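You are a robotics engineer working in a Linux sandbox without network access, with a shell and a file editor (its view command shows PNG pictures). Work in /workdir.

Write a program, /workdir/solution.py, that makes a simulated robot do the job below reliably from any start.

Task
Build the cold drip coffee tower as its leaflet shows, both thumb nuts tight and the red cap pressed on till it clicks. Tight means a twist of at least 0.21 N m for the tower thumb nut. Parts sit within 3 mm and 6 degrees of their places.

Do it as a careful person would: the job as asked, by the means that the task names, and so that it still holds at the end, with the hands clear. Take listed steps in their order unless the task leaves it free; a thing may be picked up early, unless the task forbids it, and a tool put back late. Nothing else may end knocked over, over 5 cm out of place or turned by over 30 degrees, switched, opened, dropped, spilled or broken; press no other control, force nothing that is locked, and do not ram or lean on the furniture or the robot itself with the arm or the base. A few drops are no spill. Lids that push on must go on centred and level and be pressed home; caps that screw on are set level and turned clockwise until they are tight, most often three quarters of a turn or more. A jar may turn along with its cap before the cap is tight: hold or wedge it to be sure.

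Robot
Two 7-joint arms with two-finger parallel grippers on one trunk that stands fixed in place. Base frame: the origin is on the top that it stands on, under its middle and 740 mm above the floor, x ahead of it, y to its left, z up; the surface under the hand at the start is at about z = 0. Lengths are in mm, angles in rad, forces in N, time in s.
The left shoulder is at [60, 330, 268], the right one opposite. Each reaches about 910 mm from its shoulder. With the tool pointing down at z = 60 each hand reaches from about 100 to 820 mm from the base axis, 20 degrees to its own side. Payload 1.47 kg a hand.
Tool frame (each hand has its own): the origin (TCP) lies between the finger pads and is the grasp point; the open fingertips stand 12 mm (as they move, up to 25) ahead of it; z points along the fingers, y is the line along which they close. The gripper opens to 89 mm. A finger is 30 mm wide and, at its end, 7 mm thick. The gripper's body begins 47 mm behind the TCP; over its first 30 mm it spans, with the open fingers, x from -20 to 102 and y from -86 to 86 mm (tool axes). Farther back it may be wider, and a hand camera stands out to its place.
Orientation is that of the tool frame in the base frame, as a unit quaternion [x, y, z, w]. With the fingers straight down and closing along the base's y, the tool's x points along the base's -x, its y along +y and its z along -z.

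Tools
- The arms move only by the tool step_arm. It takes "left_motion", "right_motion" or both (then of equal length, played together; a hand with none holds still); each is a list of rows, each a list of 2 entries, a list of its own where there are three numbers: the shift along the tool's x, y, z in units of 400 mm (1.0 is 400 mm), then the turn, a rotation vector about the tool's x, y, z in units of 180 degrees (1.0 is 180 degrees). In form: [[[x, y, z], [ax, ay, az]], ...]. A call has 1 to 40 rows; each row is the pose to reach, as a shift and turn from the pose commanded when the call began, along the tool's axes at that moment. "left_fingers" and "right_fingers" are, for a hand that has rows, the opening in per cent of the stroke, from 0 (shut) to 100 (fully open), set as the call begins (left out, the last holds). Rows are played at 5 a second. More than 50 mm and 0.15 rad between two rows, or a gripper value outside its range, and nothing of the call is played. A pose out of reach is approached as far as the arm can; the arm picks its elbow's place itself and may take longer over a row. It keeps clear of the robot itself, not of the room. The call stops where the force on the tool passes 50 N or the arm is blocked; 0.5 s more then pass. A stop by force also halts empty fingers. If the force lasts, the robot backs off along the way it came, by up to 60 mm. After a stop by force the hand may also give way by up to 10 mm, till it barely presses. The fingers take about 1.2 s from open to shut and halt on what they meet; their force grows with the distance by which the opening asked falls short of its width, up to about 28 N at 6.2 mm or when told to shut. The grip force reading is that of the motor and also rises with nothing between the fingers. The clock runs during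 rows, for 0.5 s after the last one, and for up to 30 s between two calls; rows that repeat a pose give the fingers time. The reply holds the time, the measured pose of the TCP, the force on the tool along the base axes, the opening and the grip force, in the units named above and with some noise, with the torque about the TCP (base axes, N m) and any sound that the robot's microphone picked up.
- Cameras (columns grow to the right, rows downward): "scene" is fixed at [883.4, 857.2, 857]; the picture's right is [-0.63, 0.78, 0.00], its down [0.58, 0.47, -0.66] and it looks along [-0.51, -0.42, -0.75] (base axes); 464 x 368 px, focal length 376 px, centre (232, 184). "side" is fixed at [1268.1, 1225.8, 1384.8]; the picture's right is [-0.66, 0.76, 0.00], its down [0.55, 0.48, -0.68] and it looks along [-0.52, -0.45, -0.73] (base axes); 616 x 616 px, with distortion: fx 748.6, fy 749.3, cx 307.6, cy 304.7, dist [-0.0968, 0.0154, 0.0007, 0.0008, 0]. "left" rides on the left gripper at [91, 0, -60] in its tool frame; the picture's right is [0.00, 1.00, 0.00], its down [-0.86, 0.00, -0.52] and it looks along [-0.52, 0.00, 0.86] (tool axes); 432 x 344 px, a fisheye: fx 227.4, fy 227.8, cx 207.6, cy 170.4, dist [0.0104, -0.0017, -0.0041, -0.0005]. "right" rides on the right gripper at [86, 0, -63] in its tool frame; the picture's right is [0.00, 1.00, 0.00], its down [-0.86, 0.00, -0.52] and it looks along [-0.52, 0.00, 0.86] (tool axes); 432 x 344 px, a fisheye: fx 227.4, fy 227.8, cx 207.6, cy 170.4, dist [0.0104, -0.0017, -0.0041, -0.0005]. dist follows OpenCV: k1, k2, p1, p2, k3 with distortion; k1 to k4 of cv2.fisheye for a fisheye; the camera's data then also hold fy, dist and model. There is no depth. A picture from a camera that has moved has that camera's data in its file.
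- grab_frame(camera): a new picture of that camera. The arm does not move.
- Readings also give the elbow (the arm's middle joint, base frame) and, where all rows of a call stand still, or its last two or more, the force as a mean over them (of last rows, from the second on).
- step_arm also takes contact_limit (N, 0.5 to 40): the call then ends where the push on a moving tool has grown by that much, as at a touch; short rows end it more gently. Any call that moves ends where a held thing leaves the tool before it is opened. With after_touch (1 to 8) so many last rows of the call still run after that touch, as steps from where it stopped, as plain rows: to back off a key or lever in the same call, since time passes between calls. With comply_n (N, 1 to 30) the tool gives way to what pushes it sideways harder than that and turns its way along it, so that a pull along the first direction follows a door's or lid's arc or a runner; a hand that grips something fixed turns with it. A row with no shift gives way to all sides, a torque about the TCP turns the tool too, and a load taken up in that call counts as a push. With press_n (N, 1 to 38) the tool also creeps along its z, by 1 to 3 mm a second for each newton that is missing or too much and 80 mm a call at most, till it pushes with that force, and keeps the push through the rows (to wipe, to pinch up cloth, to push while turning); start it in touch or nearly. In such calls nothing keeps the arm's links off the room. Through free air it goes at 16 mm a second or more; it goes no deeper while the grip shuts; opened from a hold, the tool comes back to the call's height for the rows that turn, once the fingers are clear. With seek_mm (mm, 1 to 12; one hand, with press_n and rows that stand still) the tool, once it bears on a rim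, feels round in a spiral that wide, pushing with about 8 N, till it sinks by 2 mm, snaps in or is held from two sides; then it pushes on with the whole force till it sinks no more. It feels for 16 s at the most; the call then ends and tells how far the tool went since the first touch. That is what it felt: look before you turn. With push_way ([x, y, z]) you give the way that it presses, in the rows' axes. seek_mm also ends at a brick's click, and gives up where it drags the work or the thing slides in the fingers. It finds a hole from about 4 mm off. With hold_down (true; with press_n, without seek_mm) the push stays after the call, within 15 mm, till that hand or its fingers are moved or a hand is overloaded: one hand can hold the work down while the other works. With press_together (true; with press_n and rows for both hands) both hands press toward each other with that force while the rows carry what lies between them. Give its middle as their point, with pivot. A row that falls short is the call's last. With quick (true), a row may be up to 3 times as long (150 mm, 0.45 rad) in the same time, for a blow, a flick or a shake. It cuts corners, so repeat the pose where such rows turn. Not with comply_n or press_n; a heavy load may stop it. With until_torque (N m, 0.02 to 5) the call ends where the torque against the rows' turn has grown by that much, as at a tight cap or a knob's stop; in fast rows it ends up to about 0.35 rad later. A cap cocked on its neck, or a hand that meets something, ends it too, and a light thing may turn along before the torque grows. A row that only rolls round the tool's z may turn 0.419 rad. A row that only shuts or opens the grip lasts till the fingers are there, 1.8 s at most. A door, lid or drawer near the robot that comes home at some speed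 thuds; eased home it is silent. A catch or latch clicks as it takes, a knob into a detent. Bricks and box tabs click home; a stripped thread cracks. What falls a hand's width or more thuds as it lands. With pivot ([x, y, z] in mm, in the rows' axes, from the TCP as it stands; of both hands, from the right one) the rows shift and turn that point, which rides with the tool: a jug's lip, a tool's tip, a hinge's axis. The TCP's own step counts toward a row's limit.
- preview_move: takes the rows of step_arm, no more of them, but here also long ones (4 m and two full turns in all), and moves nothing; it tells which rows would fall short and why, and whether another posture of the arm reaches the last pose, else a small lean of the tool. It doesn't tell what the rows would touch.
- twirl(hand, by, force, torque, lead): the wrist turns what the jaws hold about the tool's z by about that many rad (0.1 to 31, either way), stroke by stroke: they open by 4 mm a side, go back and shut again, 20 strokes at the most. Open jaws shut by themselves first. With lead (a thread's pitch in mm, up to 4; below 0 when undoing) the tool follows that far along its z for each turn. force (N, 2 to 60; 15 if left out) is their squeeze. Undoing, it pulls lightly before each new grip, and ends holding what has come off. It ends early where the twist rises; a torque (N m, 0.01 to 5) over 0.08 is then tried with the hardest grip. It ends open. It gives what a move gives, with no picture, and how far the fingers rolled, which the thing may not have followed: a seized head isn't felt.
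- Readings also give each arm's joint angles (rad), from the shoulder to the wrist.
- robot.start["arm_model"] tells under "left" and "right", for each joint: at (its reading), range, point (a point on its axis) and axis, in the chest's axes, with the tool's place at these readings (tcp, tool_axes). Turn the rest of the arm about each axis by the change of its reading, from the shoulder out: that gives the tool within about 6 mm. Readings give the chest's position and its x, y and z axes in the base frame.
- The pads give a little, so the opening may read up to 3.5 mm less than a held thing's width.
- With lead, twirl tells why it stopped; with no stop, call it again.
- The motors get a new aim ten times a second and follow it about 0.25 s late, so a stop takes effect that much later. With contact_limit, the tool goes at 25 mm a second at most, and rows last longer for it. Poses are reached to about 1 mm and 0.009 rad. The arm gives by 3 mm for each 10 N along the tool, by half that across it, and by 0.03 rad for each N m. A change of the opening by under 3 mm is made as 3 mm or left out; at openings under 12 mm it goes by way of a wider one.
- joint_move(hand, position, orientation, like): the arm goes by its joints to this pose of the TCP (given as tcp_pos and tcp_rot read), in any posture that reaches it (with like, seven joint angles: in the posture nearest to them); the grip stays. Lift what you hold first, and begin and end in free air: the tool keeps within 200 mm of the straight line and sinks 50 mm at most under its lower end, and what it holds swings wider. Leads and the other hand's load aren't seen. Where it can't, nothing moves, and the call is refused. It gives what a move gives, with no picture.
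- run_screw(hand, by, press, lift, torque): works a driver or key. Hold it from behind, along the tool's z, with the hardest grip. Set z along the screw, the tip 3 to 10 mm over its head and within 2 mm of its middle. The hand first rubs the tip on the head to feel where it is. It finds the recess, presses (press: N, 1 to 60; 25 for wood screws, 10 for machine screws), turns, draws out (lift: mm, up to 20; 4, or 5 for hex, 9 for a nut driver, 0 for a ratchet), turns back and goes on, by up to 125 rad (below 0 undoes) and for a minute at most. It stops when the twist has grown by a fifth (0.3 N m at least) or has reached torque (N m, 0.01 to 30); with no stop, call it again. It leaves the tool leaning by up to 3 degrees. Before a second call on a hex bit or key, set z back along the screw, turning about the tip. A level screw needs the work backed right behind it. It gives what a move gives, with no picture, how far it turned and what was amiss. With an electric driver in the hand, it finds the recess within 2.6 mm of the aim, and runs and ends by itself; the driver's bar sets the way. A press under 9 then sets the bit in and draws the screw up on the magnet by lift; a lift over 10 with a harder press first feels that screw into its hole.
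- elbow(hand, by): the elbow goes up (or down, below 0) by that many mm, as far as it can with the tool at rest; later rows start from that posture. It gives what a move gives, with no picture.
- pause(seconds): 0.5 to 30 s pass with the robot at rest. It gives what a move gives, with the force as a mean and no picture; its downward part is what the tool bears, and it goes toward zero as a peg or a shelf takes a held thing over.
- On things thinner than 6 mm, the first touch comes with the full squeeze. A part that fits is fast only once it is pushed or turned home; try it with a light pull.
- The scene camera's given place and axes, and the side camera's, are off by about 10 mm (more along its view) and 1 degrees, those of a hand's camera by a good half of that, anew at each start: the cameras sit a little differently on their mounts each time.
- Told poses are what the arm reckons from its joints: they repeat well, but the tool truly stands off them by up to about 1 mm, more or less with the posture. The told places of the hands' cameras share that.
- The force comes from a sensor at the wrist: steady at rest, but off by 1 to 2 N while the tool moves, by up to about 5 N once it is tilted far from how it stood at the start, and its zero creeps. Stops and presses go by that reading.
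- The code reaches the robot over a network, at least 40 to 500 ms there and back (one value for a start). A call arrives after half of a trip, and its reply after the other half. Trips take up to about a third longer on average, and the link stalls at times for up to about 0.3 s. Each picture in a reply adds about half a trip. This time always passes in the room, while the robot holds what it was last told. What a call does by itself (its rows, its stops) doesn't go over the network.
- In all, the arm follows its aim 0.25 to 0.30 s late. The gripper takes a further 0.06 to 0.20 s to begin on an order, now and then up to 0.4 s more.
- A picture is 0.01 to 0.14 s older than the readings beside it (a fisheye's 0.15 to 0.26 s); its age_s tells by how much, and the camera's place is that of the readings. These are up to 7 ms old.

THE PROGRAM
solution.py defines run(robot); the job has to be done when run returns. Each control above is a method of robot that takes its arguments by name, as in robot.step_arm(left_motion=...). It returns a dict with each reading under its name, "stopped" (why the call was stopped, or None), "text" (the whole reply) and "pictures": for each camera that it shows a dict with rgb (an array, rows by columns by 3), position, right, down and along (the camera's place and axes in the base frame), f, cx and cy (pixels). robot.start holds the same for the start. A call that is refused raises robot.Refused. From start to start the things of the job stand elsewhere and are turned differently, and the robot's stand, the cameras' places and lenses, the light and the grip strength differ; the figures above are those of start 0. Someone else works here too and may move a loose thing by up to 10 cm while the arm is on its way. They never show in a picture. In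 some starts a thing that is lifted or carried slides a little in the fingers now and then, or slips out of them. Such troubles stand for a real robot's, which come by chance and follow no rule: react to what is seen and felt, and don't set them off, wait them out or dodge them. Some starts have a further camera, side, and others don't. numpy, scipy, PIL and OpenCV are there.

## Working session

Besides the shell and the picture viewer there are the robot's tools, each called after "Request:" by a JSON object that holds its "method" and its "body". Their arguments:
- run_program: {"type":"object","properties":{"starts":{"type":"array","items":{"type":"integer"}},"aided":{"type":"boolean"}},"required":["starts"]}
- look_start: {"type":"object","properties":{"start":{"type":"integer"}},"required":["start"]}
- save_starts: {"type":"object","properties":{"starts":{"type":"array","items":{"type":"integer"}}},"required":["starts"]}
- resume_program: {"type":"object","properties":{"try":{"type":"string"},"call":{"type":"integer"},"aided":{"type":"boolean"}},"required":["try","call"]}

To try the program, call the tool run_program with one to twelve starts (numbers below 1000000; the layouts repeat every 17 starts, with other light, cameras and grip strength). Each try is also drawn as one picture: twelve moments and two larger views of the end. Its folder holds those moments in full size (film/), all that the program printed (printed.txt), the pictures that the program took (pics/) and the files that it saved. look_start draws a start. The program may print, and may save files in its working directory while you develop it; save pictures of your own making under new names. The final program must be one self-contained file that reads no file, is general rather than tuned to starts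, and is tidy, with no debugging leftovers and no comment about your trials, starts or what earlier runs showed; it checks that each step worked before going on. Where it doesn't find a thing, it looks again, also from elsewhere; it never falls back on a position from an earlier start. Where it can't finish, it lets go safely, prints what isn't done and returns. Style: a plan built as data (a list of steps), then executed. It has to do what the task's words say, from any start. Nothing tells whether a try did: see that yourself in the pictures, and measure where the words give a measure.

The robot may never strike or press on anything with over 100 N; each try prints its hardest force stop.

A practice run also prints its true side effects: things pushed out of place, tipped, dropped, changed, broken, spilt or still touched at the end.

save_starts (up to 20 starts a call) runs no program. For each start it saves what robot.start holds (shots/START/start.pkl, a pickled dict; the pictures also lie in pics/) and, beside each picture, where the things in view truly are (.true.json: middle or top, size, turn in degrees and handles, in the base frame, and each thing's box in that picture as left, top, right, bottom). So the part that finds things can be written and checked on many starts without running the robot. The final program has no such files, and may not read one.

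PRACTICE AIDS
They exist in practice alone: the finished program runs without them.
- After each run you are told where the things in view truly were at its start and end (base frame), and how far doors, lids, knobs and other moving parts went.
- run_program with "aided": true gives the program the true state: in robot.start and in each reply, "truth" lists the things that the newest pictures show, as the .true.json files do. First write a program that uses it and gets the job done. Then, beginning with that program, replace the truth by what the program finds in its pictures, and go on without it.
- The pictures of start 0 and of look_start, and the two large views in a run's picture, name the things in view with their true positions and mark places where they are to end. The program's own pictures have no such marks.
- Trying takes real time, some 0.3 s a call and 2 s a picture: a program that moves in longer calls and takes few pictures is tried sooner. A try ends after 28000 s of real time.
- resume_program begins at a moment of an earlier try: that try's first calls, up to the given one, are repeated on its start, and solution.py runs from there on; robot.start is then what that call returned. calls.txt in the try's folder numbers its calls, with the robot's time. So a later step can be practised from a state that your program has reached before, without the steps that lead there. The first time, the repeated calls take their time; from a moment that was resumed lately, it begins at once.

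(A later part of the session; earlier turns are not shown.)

Request:
{"method": "run_program", "body": {"starts": [312,313,314,315,316,317,318,319,320,321,322,323], "aided": false}}

```text
start 312: the program ran to its end; ended at 773 s after 451 calls; force stops 0; side effects: none; picture: runs/035_start312/film.png
truly, at the start (base frame, mm): drip tower base middle [267.0, 394.0, 106.0], turned -9.0 degrees; amber carafe middle [379.0, 143.0, 33.0], turned 176.0 degrees; tower shelf middle [88.0, 187.0, 6.0], turned 147.0 degrees; white filter cup middle [521.0, 60.0, 27.0], turned 17.0 degrees; stemmed sieve middle [417.0, 272.0, 32.0], turned 159.0 degrees; black drip spreader middle [279.0, 180.0, 8.0], turned -4.0 degrees; brass post sleeve middle [341.0, 258.0, 33.0], turned 20.0 degrees; brass post sleeve middle [454.0, 568.0, 33.0], turned -66.0 degrees; tower shelf middle [311.0, 564.0, 6.0], turned -154.0 degrees; clear water jar middle [287.0, 707.0, 34.0], turned -104.0 degrees; drip valve middle [396.0, 752.0, 44.0], turned -170.0 degrees; wooden jar lid middle [473.0, 698.0, 8.0], turned -81.0 degrees; tower thumb nut middle [387.0, 69.0, 8.0], turned 102.0 degrees; tower thumb nut middle [439.0, 393.0, 8.0], turned -140.0 degrees; red valve cap middle [522.0, 420.0, 8.0], turned -32.0 degrees
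truly, at the end (base frame, mm): drip tower base middle [267.0, 394.0, 106.0], turned -9.0 degrees; amber carafe middle [267.0, 395.0, 53.0], turned -133.0 degrees; tower shelf middle [267.0, 395.0, 190.0], turned -9.0 degrees; white filter cup middle [267.0, 395.0, 119.0], turned 157.0 degrees; stemmed sieve middle [268.0, 395.0, 128.0], turned -165.0 degrees; black drip spreader middle [267.0, 395.0, 148.0], turned 62.0 degrees; brass post sleeve middle [336.0, 383.0, 151.0], turned 40.0 degrees; brass post sleeve middle [198.0, 405.0, 151.0], turned -89.0 degrees; tower shelf middle [267.0, 395.0, 112.0], turned -9.0 degrees; clear water jar middle [287.0, 707.0, 34.0], turned -104.0 degrees; drip valve middle [396.0, 752.0, 44.0], turned -170.0 degrees; wooden jar lid middle [473.0, 698.0, 8.0], turned -81.0 degrees; tower thumb nut middle [198.0, 405.0, 211.0], turned -147.0 degrees; tower thumb nut middle [336.0, 384.0, 203.0], turned -111.0 degrees; red valve cap middle [522.0, 420.0, 8.0], turned -32.0 degrees
tighten the nut on the other post: the wrist has no room to turn
tighten the nut on the other post: the wrist has no room to turn
tighten the nut on the other post: no arm can get at the nut
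tighten the nut on the other post: the wrist has no room to turn
tighten the nut on the other post: no arm can get at the nut
tighten the nut on the other post: the wrist has no room to turn
tighten the nut on the other post: the wrist has no room to turn
tighten the nut on the other post: the wrist has no room to turn
tighten the nut on the other post: no arm can get at the nut
tighten the nut on the other post: the wrist has no room to turn
Stopped: gave up after 10 tries.
Not done: tighten the nut on the other post; set the jar; set the valve; set the lid; set the cap; press the cap

start 313: the program ran to its end; ended at 1218 s after 664 calls; force stops 0; side effects: none; picture: runs/035_start313/film.png
truly, at the start (base frame, mm): drip tower base middle [532.0, 228.0, 106.0], turned 123.0 degrees; amber carafe middle [174.0, 261.0, 33.0], turned -62.0 degrees; tower shelf middle [-17.0, 169.0, 6.0], turned 36.0 degrees; white filter cup middle [272.0, -91.0, 27.0], turned 53.0 degrees; stemmed sieve middle [299.0, 17.0, 32.0], turned 105.0 degrees; black drip spreader middle [133.0, 158.0, 8.0], turned -49.0 degrees; brass post sleeve middle [199.0, 27.0, 33.0], turned 10.0 degrees; brass post sleeve middle [635.0, 315.0, 33.0], turned -99.0 degrees; tower shelf middle [557.0, 484.0, 6.0], turned -137.0 degrees; clear water jar middle [357.0, 350.0, 34.0], turned 0.0 degrees; drip valve middle [444.0, 382.0, 44.0], turned -104.0 degrees; wooden jar lid middle [461.0, 108.0, 8.0], turned -41.0 degrees; tower thumb nut middle [311.0, 127.0, 8.0], turned 46.0 degrees; tower thumb nut middle [221.0, 82.0, 8.0], turned -8.0 degrees; red valve cap middle [693.0, 390.0, 8.0], turned -23.0 degrees; cold drip tower leaflet middle [326.0, 602.0, 133.0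], turned 53.0 degrees
truly, at the end (base frame, mm): drip tower base middle [532.0, 228.0, 106.0], turned 123.0 degrees; amber carafe middle [532.0, 227.0, 53.0], turned -119.0 degrees; tower shelf middle [532.0, 227.0, 190.0], turned -57.0 degrees; white filter cup middle [532.0, 228.0, 119.0], turned 116.0 degrees; stemmed sieve middle [532.0, 228.0, 128.0], turned 165.0 degrees; black drip spreader middle [531.0, 227.0, 147.0], turned -53.0 degrees; brass post sleeve middle [494.0, 286.0, 151.0], turned 71.0 degrees; brass post sleeve middle [570.0, 169.0, 151.0], turned -112.0 degrees; tower shelf middle [532.0, 228.0, 112.0], turned -57.0 degrees; clear water jar middle [532.0, 228.0, 212.0], turned -12.0 degrees; drip valve middle [532.0, 227.0, 226.0], turned -142.0 degrees; wooden jar lid middle [531.0, 228.0, 248.0], turned -9.0 degrees; tower thumb nut middle [570.0, 169.0, 203.0], turned 56.0 degrees; tower thumb nut middle [494.0, 286.0, 203.0], turned 35.0 degrees; red valve cap middle [532.0, 227.0, 270.0], turned -35.0 degrees; cold drip tower leaflet middle [326.0, 602.0, 133.0], turned 53.0 degrees
set the sieve: the sieve slipped out of the fingers
set the spreader: the spreader slipped out of the fingers
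The tower is built.

start 314: the program ran to its end; ended at 918 s after 528 calls; force stops 0; side effects: none; picture: runs/035_start314/film.png
truly, at the start (base frame, mm): drip tower base middle [285.0, 299.0, 106.0], turned 43.0 degrees; amber carafe middle [149.0, 140.0, 33.0], turned -170.0 degrees; tower shelf middle [398.0, -65.0, 6.0], turned 18.0 degrees; white filter cup middle [397.0, 106.0, 27.0], turned -143.0 degrees; stemmed sieve middle [468.0, 313.0, 32.0], turned 139.0 degrees; black drip spreader middle [545.0, 120.0, 8.0], turned -37.0 degrees; brass post sleeve middle [262.0, 93.0, 33.0], turned 178.0 degrees; brass post sleeve middle [467.0, 461.0, 33.0], turned 32.0 degrees; tower shelf middle [339.0, 512.0, 6.0], turned -33.0 degrees; clear water jar middle [527.0, 599.0, 34.0], turned 63.0 degrees; drip valve middle [405.0, 786.0, 44.0], turned 29.0 degrees; wooden jar lid middle [541.0, 447.0, 8.0], turned -125.0 degrees; tower thumb nut middle [213.0, 479.0, 8.0], turned -22.0 degrees; tower thumb nut middle [332.0, 714.0, 8.0], turned -101.0 degrees; red valve cap middle [466.0, 397.0, 8.0], turned 78.0 degrees
truly, at the end (base frame, mm): drip tower base middle [285.0, 299.0, 106.0], turned 43.0 degrees; amber carafe middle [286.0, 299.0, 53.0], turned -141.0 degrees; tower shelf middle [285.0, 299.0, 190.0], turned 43.0 degrees; white filter cup middle [286.0, 299.0, 119.0], turned -160.0 degrees; stemmed sieve middle [286.0, 299.0, 128.0], turned 93.0 degrees; black drip spreader middle [286.0, 299.0, 147.0], turned -54.0 degrees; brass post sleeve middle [234.0, 251.0, 151.0], turned -169.0 degrees; brass post sleeve middle [336.0, 347.0, 151.0], turned 14.0 degrees; tower shelf middle [285.0, 299.0, 112.0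], turned -137.0 degrees; clear water jar middle [285.0, 299.0, 212.0], turned -13.0 degrees; drip valve middle [285.0, 299.0, 226.0], turned -169.0 degrees; wooden jar lid middle [285.0, 299.0, 248.0], turned -172.0 degrees; tower thumb nut middle [234.0, 251.0, 203.0], turned -29.0 degrees; tower thumb nut middle [336.0, 347.0, 203.0], turned -154.0 degrees; red valve cap middle [285.0, 299.0, 270.0], turned 16.0 degrees; cold drip tower leaflet middle [43.0, 670.0, 133.0], turned 96.0 degrees
The tower is built.

start 315: the program ran to its end; ended at 960 s after 561 calls; force stops 0; side effects: none; picture: runs/035_start315/film.png
truly, at the start (base frame, mm): drip tower base middle [274.0, 402.0, 106.0], turned -171.0 degrees; amber carafe middle [510.0, 292.0, 33.0], turned -43.0 degrees; tower shelf middle [222.0, 43.0, 6.0], turned -77.0 degrees; white filter cup middle [505.0, -33.0, 27.0], turned 33.0 degrees; stemmed sieve middle [337.0, 133.0, 32.0], turned 110.0 degrees; black drip spreader middle [392.0, -32.0, 8.0], turned -70.0 degrees; brass post sleeve middle [191.0, 211.0, 33.0], turned -148.0 degrees; brass post sleeve middle [520.0, 522.0, 33.0], turned 127.0 degrees; tower shelf middle [244.0, 705.0, 6.0], turned -134.0 degrees; clear water jar middle [405.0, 701.0, 34.0], turned -61.0 degrees; drip valve middle [468.0, 549.0, 44.0], turned 1.0 degrees; wooden jar lid middle [496.0, 430.0, 8.0], turned 145.0 degrees; tower thumb nut middle [297.0, 263.0, 8.0], turned 85.0 degrees; tower thumb nut middle [315.0, 543.0, 8.0], turned 152.0 degrees; red valve cap middle [488.0, 687.0, 8.0], turned -100.0 degrees; cold drip tower leaflet middle [13.0, 637.0, 133.0], turned 82.0 degrees
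truly, at the end (base frame, mm): drip tower base middle [274.0, 402.0, 106.0], turned -171.0 degrees; amber carafe middle [274.0, 402.0, 53.0], turned 71.0 degrees; tower shelf middle [274.0, 402.0, 190.0], turned -172.0 degrees; white filter cup middle [275.0, 402.0, 119.0], turned 116.0 degrees; stemmed sieve middle [274.0, 402.0, 128.0], turned 178.0 degrees; black drip spreader middle [275.0, 402.0, 147.0], turned 14.0 degrees; brass post sleeve middle [204.0, 391.0, 151.0], turned -88.0 degrees; brass post sleeve middle [343.0, 413.0, 151.0], turned 122.0 degrees; tower shelf middle [274.0, 402.0, 112.0], turned 8.0 degrees; clear water jar middle [274.0, 402.0, 212.0], turned -67.0 degrees; drip valve middle [275.0, 403.0, 226.0], turned 40.0 degrees; wooden jar lid middle [274.0, 402.0, 248.0], turned -161.0 degrees; tower thumb nut middle [205.0, 391.0, 203.0], turned 105.0 degrees; tower thumb nut middle [343.0, 413.0, 203.0], turned 127.0 degrees; red valve cap middle [275.0, 403.0, 270.0], turned -106.0 degrees
The tower is built.

start 316: the program ran to its end; ended at 1106 s after 608 calls; force stops 0; side effects: none; picture: runs/035_start316/film.png
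truly, at the start (base frame, mm): drip tower base middle [195.0, 2.0, 106.0], turned 174.0 degrees; amber carafe middle [319.0, -176.0, 33.0], turned -22.0 degrees; tower shelf middle [-49.0, -188.0, 6.0], turned 44.0 degrees; white filter cup middle [357.0, -84.0, 27.0], turned 5.0 degrees; stemmed sieve middle [241.0, -383.0, 32.0], turned 81.0 degrees; black drip spreader middle [393.0, -309.0, 8.0], turned 79.0 degrees; brass post sleeve middle [371.0, 96.0, 33.0], turned -49.0 degrees; brass post sleeve middle [322.0, 339.0, 33.0], turned 74.0 degrees; tower shelf middle [168.0, 255.0, 6.0], turned 90.0 degrees; clear water jar middle [296.0, 180.0, 34.0], turned -146.0 degrees; drip valve middle [348.0, -3.0, 44.0], turned -144.0 degrees; wooden jar lid middle [213.0, 438.0, 8.0], turned -172.0 degrees; tower thumb nut middle [179.0, -101.0, 8.0], turned 164.0 degrees; tower thumb nut middle [422.0, 210.0, 8.0], turned 112.0 degrees; red valve cap middle [356.0, 423.0, 8.0], turned 171.0 degrees
truly, at the end (base frame, mm): drip tower base middle [196.0, 2.0, 106.0], turned 174.0 degrees; amber carafe middle [196.0, 2.0, 53.0], turned 32.0 degrees; tower shelf middle [195.0, 2.0, 190.0], turned 173.0 degrees; white filter cup middle [196.0, 2.0, 119.0], turned 29.0 degrees; stemmed sieve middle [196.0, 2.0, 128.0], turned 179.0 degrees; black drip spreader middle [196.0, 2.0, 147.0], turned 147.0 degrees; brass post sleeve middle [265.0, -6.0, 151.0], turned -68.0 degrees; brass post sleeve middle [126.0, 10.0, 151.0], turned -5.0 degrees; tower shelf middle [196.0, 2.0, 112.0], turned 173.0 degrees; clear water jar middle [196.0, 3.0, 212.0], turned -137.0 degrees; drip valve middle [196.0, 2.0, 226.0], turned -120.0 degrees; wooden jar lid middle [195.0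, 2.0, 248.0], turned 62.0 degrees; tower thumb nut middle [265.0, -5.0, 203.0], turned 102.0 degrees; tower thumb nut middle [126.0, 10.0, 203.0], turned 130.0 degrees; red valve cap middle [196.0, 2.0, 270.0], turned 89.0 degrees
set the nut on one post: the nut is not where it was
The tower is built.

start 317: the program ran to its end; ended at 1108 s after 619 calls; force stops 0; side effects: none; picture: runs/035_start317/film.png
truly, at the start (base frame, mm): drip tower base middle [281.0, 324.0, 106.0], turned -133.0 degrees; amber carafe middle [388.0, 48.0, 33.0], turned 10.0 degrees; tower shelf middle [140.0, 140.0, 6.0], turned -121.0 degrees; white filter cup middle [234.0, 45.0, 27.0], turned -166.0 degrees; stemmed sieve middle [319.0, -58.0, 32.0], turned -29.0 degrees; black drip spreader middle [170.0, -127.0, 8.0], turned 60.0 degrees; brass post sleeve middle [418.0, 221.0, 33.0], turned 47.0 degrees; brass post sleeve middle [598.0, 167.0, 33.0], turned -44.0 degrees; tower shelf middle [556.0, 310.0, 6.0], turned -131.0 degrees; clear water jar middle [693.0, 409.0, 34.0], turned 86.0 degrees; drip valve middle [717.0, 327.0, 44.0], turned -105.0 degrees; wooden jar lid middle [579.0, 490.0, 8.0], turned 107.0 degrees; tower thumb nut middle [402.0, 275.0, 8.0], turned -114.0 degrees; tower thumb nut middle [517.0, 69.0, 8.0], turned 77.0 degrees; red valve cap middle [686.0, 279.0, 8.0], turned -99.0 degrees; cold drip tower leaflet middle [449.0, 656.0, 133.0], turned 42.0 degrees
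truly, at the end (base frame, mm): drip tower base middle [281.0, 324.0, 106.0], turned -133.0 degrees; amber carafe middle [282.0, 324.0, 53.0], turned 72.0 degrees; tower shelf middle [281.0, 324.0, 112.0], turned -133.0 degrees; white filter cup middle [281.0, 325.0, 119.0], turned -87.0 degrees; stemmed sieve middle [282.0, 325.0, 128.0], turned 63.0 degrees; black drip spreader middle [281.0, 325.0, 147.0], turned 171.0 degrees; brass post sleeve middle [234.0, 273.0, 151.0], turned 70.0 degrees; brass post sleeve middle [328.0, 376.0, 151.0], turned -4.0 degrees; tower shelf middle [280.0, 324.0, 190.0], turned -133.0 degrees; clear water jar middle [280.0, 324.0, 212.0], turned 103.0 degrees; drip valve middle [281.0, 325.0, 226.0], turned -88.0 degrees; wooden jar lid middle [280.0, 325.0, 248.0], turned 109.0 degrees; tower thumb nut middle [234.0, 273.0, 203.0], turned -118.0 degrees; tower thumb nut middle [328.0, 376.0, 203.0], turned 115.0 degrees; red valve cap middle [281.0, 325.0, 270.0], turned -81.0 degrees; cold drip tower leaflet middle [449.0, 656.0, 133.0], turned 42.0 degrees
set the spreader: the spreader slipped out of the fingers
The tower is built.

start 318: the program ran to its end; ended at 1165 s after 596 calls; force stops 0; side effects: none; picture: runs/035_start318/film.png
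truly, at the start (base frame, mm): drip tower base middle [240.0, 285.0, 106.0], turned 84.0 degrees; amber carafe middle [229.0, -101.0, 33.0], turned 85.0 degrees; tower shelf middle [68.0, 153.0, 6.0], turned 88.0 degrees; white filter cup middle [172.0, -8.0, 27.0], turned -19.0 degrees; stemmed sieve middle [398.0, 4.0, 32.0], turned 164.0 degrees; black drip spreader middle [271.0, -188.0, 8.0], turned 96.0 degrees; brass post sleeve middle [214.0, 58.0, 33.0], turned 67.0 degrees; brass post sleeve middle [90.0, 462.0, 33.0], turned -138.0 degrees; tower shelf middle [181.0, 624.0, 6.0], turned -110.0 degrees; clear water jar middle [363.0, 282.0, 34.0], turned -82.0 degrees; drip valve middle [440.0, 389.0, 44.0], turned 152.0 degrees; wooden jar lid middle [215.0, 460.0, 8.0], turned -94.0 degrees; tower thumb nut middle [210.0, 118.0, 8.0], turned 165.0 degrees; tower thumb nut middle [397.0, 596.0, 8.0], turned 118.0 degrees; red valve cap middle [391.0, 454.0, 8.0], turned -97.0 degrees
truly, at the end (base frame, mm): drip tower base middle [240.0, 284.0, 106.0], turned 84.0 degrees; amber carafe middle [241.0, 284.0, 53.0], turned 169.0 degrees; tower shelf middle [241.0, 284.0, 112.0], turned -96.0 degrees; white filter cup middle [241.0, 284.0, 119.0], turned -9.0 degrees; stemmed sieve middle [241.0, 284.0, 128.0], turned -157.0 degrees; black drip spreader middle [241.0, 284.0, 147.0], turned 150.0 degrees; brass post sleeve middle [233.0, 215.0, 151.0], turned 78.0 degrees; brass post sleeve middle [248.0, 354.0, 151.0], turned 156.0 degrees; tower shelf middle [240.0, 284.0, 190.0], turned -96.0 degrees; clear water jar middle [241.0, 284.0, 212.0], turned -88.0 degrees; drip valve middle [241.0, 284.0, 226.0], turned 131.0 degrees; wooden jar lid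 middle [241.0, 284.0, 248.0], turned -127.0 degrees; tower thumb nut middle [233.0, 214.0, 203.0], turned 138.0 degrees; tower thumb nut middle [248.0, 354.0, 203.0], turned 43.0 degrees; red valve cap middle [241.0, 284.0, 270.0], turned -139.0 degrees
The tower is built.

start 319: the program ran to its end; ended at 937 s after 513 calls; force stops 0; side effects: none; picture: runs/035_start319/film.png
truly, at the start (base frame, mm): drip tower base middle [406.0, 297.0, 106.0], turned -90.0 degrees; amber carafe middle [394.0, -118.0, 33.0], turned 157.0 degrees; tower shelf middle [195.0, 49.0, 6.0], turned -116.0 degrees; white filter cup middle [477.0, 130.0, 27.0], turned 8.0 degrees; stemmed sieve middle [340.0, -36.0, 32.0], turned 46.0 degrees; black drip spreader middle [466.0, -5.0, 8.0], turned -61.0 degrees; brass post sleeve middle [288.0, 254.0, 33.0], turned 56.0 degrees; brass post sleeve middle [404.0, 558.0, 33.0], turned 24.0 degrees; tower shelf middle [286.0, 672.0, 6.0], turned -112.0 degrees; clear water jar middle [222.0, 339.0, 34.0], turned -114.0 degrees; drip valve middle [506.0, 464.0, 44.0], turned -89.0 degrees; wooden jar lid middle [290.0, 495.0, 8.0], turned -56.0 degrees; tower thumb nut middle [506.0, 283.0, 8.0], turned -123.0 degrees; tower thumb nut middle [466.0, 613.0, 8.0], turned 132.0 degrees; red valve cap middle [441.0, 691.0, 8.0], turned -74.0 degrees
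truly, at the end (base frame, mm): drip tower base middle [406.0, 297.0, 106.0], turned -90.0 degrees; amber carafe middle [406.0, 297.0, 53.0], turned -158.0 degrees; tower shelf middle [406.0, 298.0, 112.0], turned -91.0 degrees; white filter cup middle [406.0, 298.0, 119.0], turned 68.0 degrees; stemmed sieve middle [406.0, 297.0, 128.0], turned 121.0 degrees; black drip spreader middle [406.0, 297.0, 147.0], turned -31.0 degrees; brass post sleeve middle [405.0, 227.0, 151.0], turned 71.0 degrees; brass post sleeve middle [406.0, 367.0, 151.0], turned -7.0 degrees; tower shelf middle [406.0, 297.0, 190.0], turned -91.0 degrees; clear water jar middle [406.0, 297.0, 212.0], turned -144.0 degrees; drip valve middle [407.0, 298.0, 226.0], turned -149.0 degrees; wooden jar lid middle [406.0, 297.0, 248.0], turned -101.0 degrees; tower thumb nut middle [405.0, 227.0, 203.0], turned -72.0 degrees; tower thumb nut middle [406.0, 367.0, 203.0], turned 93.0 degrees; red valve cap middle [407.0, 298.0, 270.0], turned -120.0 degrees; cold drip tower leaflet middle [43.0, 659.0, 133.0], turned 91.0 degrees
The tower is built.

start 320: the program ran to its end; ended at 976 s after 559 calls; force stops 0; side effects: none; picture: runs/035_start320/film.png
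truly, at the start (base frame, mm): drip tower base middle [286.0, 296.0, 106.0], turned 17.0 degrees; amber carafe middle [479.0, 339.0, 33.0], turned -106.0 degrees; tower shelf middle [257.0, 147.0, 6.0], turned -6.0 degrees; white filter cup middle [410.0, 98.0, 27.0], turned 175.0 degrees; stemmed sieve middle [321.0, -17.0, 32.0], turned -93.0 degrees; black drip spreader middle [350.0, -139.0, 8.0], turned 124.0 degrees; brass post sleeve middle [472.0, 595.0, 33.0], turned 78.0 degrees; brass post sleeve middle [358.0, 711.0, 33.0], turned -62.0 degrees; tower shelf middle [211.0, 601.0, 6.0], turned 88.0 degrees; clear water jar middle [514.0, 213.0, 34.0], turned -66.0 degrees; drip valve middle [281.0, 464.0, 44.0], turned 55.0 degrees; wooden jar lid middle [393.0, 631.0, 8.0], turned 138.0 degrees; tower thumb nut middle [205.0, 9.0, 8.0], turned 17.0 degrees; tower thumb nut middle [521.0, 518.0, 8.0], turned -125.0 degrees; red valve cap middle [440.0, 442.0, 8.0], turned -27.0 degrees
truly, at the end (base frame, mm): drip tower base middle [286.0, 296.0, 106.0], turned 17.0 degrees; amber carafe middle [287.0, 295.0, 53.0], turned -105.0 degrees; tower shelf middle [286.0, 296.0, 112.0], turned 17.0 degrees; white filter cup middle [286.0, 296.0, 119.0], turned 162.0 degrees; stemmed sieve middle [285.0, 295.0, 128.0], turned -76.0 degrees; black drip spreader middle [287.0, 296.0, 147.0], turned 141.0 degrees; brass post sleeve middle [219.0, 276.0, 151.0], turned 129.0 degrees; brass post sleeve middle [353.0, 316.0, 151.0], turned -133.0 degrees; tower shelf middle [286.0, 296.0, 190.0], turned 16.0 degrees; clear water jar middle [286.0, 295.0, 212.0], turned -124.0 degrees; drip valve middle [287.0, 295.0, 226.0], turned 42.0 degrees; wooden jar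 lid middle [286.0, 295.0, 248.0], turned 18.0 degrees; tower thumb nut middle [219.0, 275.0, 203.0], turned 71.0 degrees; tower thumb nut middle [353.0, 316.0, 203.0], turned -158.0 degrees; red valve cap middle [287.0, 295.0, 270.0], turned -85.0 degrees; cold drip tower leaflet middle [31.0, 684.0, 133.0], turned 89.0 degrees
The tower is built.

start 321: the program ran to its end; ended at 1133 s after 640 calls; force stops 0; side effects: none; picture: runs/035_start321/film.png
truly, at the start (base frame, mm): drip tower base middle [291.0, 283.0, 106.0], turned -12.0 degrees; amber carafe middle [539.0, 377.0, 33.0], turned 75.0 degrees; tower shelf middle [147.0, 19.0, 6.0], turned 96.0 degrees; white filter cup middle [493.0, 6.0, 27.0], turned 150.0 degrees; stemmed sieve middle [466.0, 292.0, 32.0], turned 15.0 degrees; black drip spreader middle [371.0, 147.0, 8.0], turned -18.0 degrees; brass post sleeve middle [366.0, 499.0, 33.0], turned -132.0 degrees; brass post sleeve middle [480.0, 456.0, 33.0], turned 110.0 degrees; tower shelf middle [227.0, 493.0, 6.0], turned -100.0 degrees; clear water jar middle [464.0, 522.0, 34.0], turned 172.0 degrees; drip valve middle [399.0, 708.0, 44.0], turned 127.0 degrees; wooden jar lid middle [493.0, 649.0, 8.0], turned 44.0 degrees; tower thumb nut middle [330.0, 54.0, 8.0], turned 23.0 degrees; tower thumb nut middle [334.0, 589.0, 8.0], turned 139.0 degrees; red valve cap middle [317.0, 393.0, 8.0], turned 115.0 degrees
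truly, at the end (base frame, mm): drip tower base middle [291.0, 283.0, 106.0], turned -12.0 degrees; amber carafe middle [290.0, 284.0, 53.0], turned 18.0 degrees; tower shelf middle [291.0, 283.0, 190.0], turned 167.0 degrees; white filter cup middle [291.0, 283.0, 119.0], turned 153.0 degrees; stemmed sieve middle [291.0, 283.0, 128.0], turned -45.0 degrees; black drip spreader middle [291.0, 282.0, 147.0], turned -16.0 degrees; brass post sleeve middle [359.0, 269.0, 151.0], turned -176.0 degrees; brass post sleeve middle [222.0, 299.0, 151.0], turned 42.0 degrees; tower shelf middle [291.0, 283.0, 112.0], turned 167.0 degrees; clear water jar middle [291.0, 282.0, 212.0], turned 85.0 degrees; drip valve middle [291.0, 283.0, 226.0], turned 39.0 degrees; wooden jar lid middle [291.0, 283.0, 248.0], turned -29.0 degrees; tower thumb nut middle [359.0, 268.0, 203.0], turned 52.0 degrees; tower thumb nut middle [222.0, 298.0, 203.0], turned 28.0 degrees; red valve cap middle [291.0, 283.0, 270.0], turned 73.0 degrees
set the sieve: the sieve is not where it was
set the shelf: the shelf slipped out of the fingers
The tower is built.

start 322: the program ran to its end; ended at 1175 s after 667 calls; force stops 0; side effects: none; picture: runs/035_start322/film.png
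truly, at the start (base frame, mm): drip tower base middle [244.0, 301.0, 106.0], turned -80.0 degrees; amber carafe middle [494.0, 345.0, 33.0], turned -90.0 degrees; tower shelf middle [218.0, 19.0, 6.0], turned -110.0 degrees; white filter cup middle [426.0, 207.0, 27.0], turned 38.0 degrees; stemmed sieve middle [455.0, 100.0, 32.0], turned -122.0 degrees; black drip spreader middle [347.0, 99.0, 8.0], turned 26.0 degrees; brass post sleeve middle [540.0, 68.0, 33.0], turned 136.0 degrees; brass post sleeve middle [505.0, 545.0, 33.0], turned 56.0 degrees; tower shelf middle [346.0, 713.0, 6.0], turned 130.0 degrees; clear water jar middle [414.0, 545.0, 34.0], turned 94.0 degrees; drip valve middle [322.0, 515.0, 44.0], turned 117.0 degrees; wooden jar lid middle [415.0, 309.0, 8.0], turned -168.0 degrees; tower thumb nut middle [513.0, 265.0, 8.0], turned 77.0 degrees; tower thumb nut middle [387.0, 426.0, 8.0], turned -83.0 degrees; red valve cap middle [522.0, 432.0, 8.0], turned 19.0 degrees
truly, at the end (base frame, mm): drip tower base middle [244.0, 302.0, 106.0], turned -80.0 degrees; amber carafe middle [245.0, 302.0, 53.0], turned -96.0 degrees; tower shelf middle [245.0, 302.0, 112.0], turned -80.0 degrees; white filter cup middle [245.0, 302.0, 119.0], turned 77.0 degrees; stemmed sieve middle [244.0, 302.0, 128.0], turned -142.0 degrees; black drip spreader middle [245.0, 302.0, 147.0], turned 81.0 degrees; brass post sleeve middle [232.0, 371.0, 151.0], turned 167.0 degrees; brass post sleeve middle [256.0, 233.0, 151.0], turned 126.0 degrees; tower shelf middle [244.0, 302.0, 190.0], turned 99.0 degrees; clear water jar middle [244.0, 301.0, 212.0], turned 58.0 degrees; drip valve middle [245.0, 302.0, 226.0], turned 81.0 degrees; wooden jar lid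 middle [244.0, 302.0, 248.0], turned -68.0 degrees; tower thumb nut middle [233.0, 371.0, 203.0], turned 114.0 degrees; tower thumb nut middle [256.0, 233.0, 203.0], turned -104.0 degrees; red valve cap middle [245.0, 302.0, 270.0], turned 104.0 degrees
set the carafe: the carafe is not where it was
The tower is built.

start 323: the program ran to its end; ended at 1035 s after 517 calls; force stops 0; side effects: none; picture: runs/035_start323/film.png
truly, at the start (base frame, mm): drip tower base middle [332.0, 394.0, 106.0], turned 113.0 degrees; amber carafe middle [526.0, 121.0, 33.0], turned -77.0 degrees; tower shelf middle [122.0, 128.0, 6.0], turned -69.0 degrees; white filter cup middle [356.0, 179.0, 27.0], turned -52.0 degrees; stemmed sieve middle [410.0, 70.0, 32.0], turned 134.0 degrees; black drip spreader middle [474.0, -14.0, 8.0], turned 166.0 degrees; brass post sleeve middle [485.0, 339.0, 33.0], turned -158.0 degrees; brass post sleeve middle [469.0, 421.0, 33.0], turned 81.0 degrees; tower shelf middle [308.0, 728.0, 6.0], turned -123.0 degrees; clear water jar middle [475.0, 244.0, 34.0], turned 179.0 degrees; drip valve middle [488.0, 466.0, 44.0], turned 81.0 degrees; wooden jar lid middle [425.0, 576.0, 8.0], turned -65.0 degrees; tower thumb nut middle [207.0, 317.0, 8.0], turned 106.0 degrees; tower thumb nut middle [554.0, 406.0, 8.0], turned 29.0 degrees; red valve cap middle [454.0, 715.0, 8.0], turned 127.0 degrees
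truly, at the end (base frame, mm): drip tower base middle [332.0, 393.0, 106.0], turned 113.0 degrees; amber carafe middle [333.0, 394.0, 53.0], turned -39.0 degrees; tower shelf middle [332.0, 393.0, 190.0], turned -68.0 degrees; white filter cup middle [333.0, 393.0, 119.0], turned -15.0 degrees; stemmed sieve middle [332.0, 395.0, 128.0], turned -145.0 degrees; black drip spreader middle [333.0, 394.0, 147.0], turned -142.0 degrees; brass post sleeve middle [305.0, 458.0, 151.0], turned -136.0 degrees; brass post sleeve middle [359.0, 328.0, 151.0], turned 75.0 degrees; tower shelf middle [332.0, 393.0, 112.0], turned -68.0 degrees; clear water jar middle [333.0, 393.0, 212.0], turned -158.0 degrees; drip valve middle [333.0, 394.0, 226.0], turned 118.0 degrees; wooden jar lid middle [333.0, 394.0, 248.0], turned -43.0 degrees; tower thumb nut middle [359.0, 329.0, 203.0], turned 92.0 degrees; tower thumb nut middle [305.0, 458.0, 203.0], turned 44.0 degrees; red valve cap middle [333.0, 394.0, 270.0], turned 90.0 degrees
The tower is built.
```

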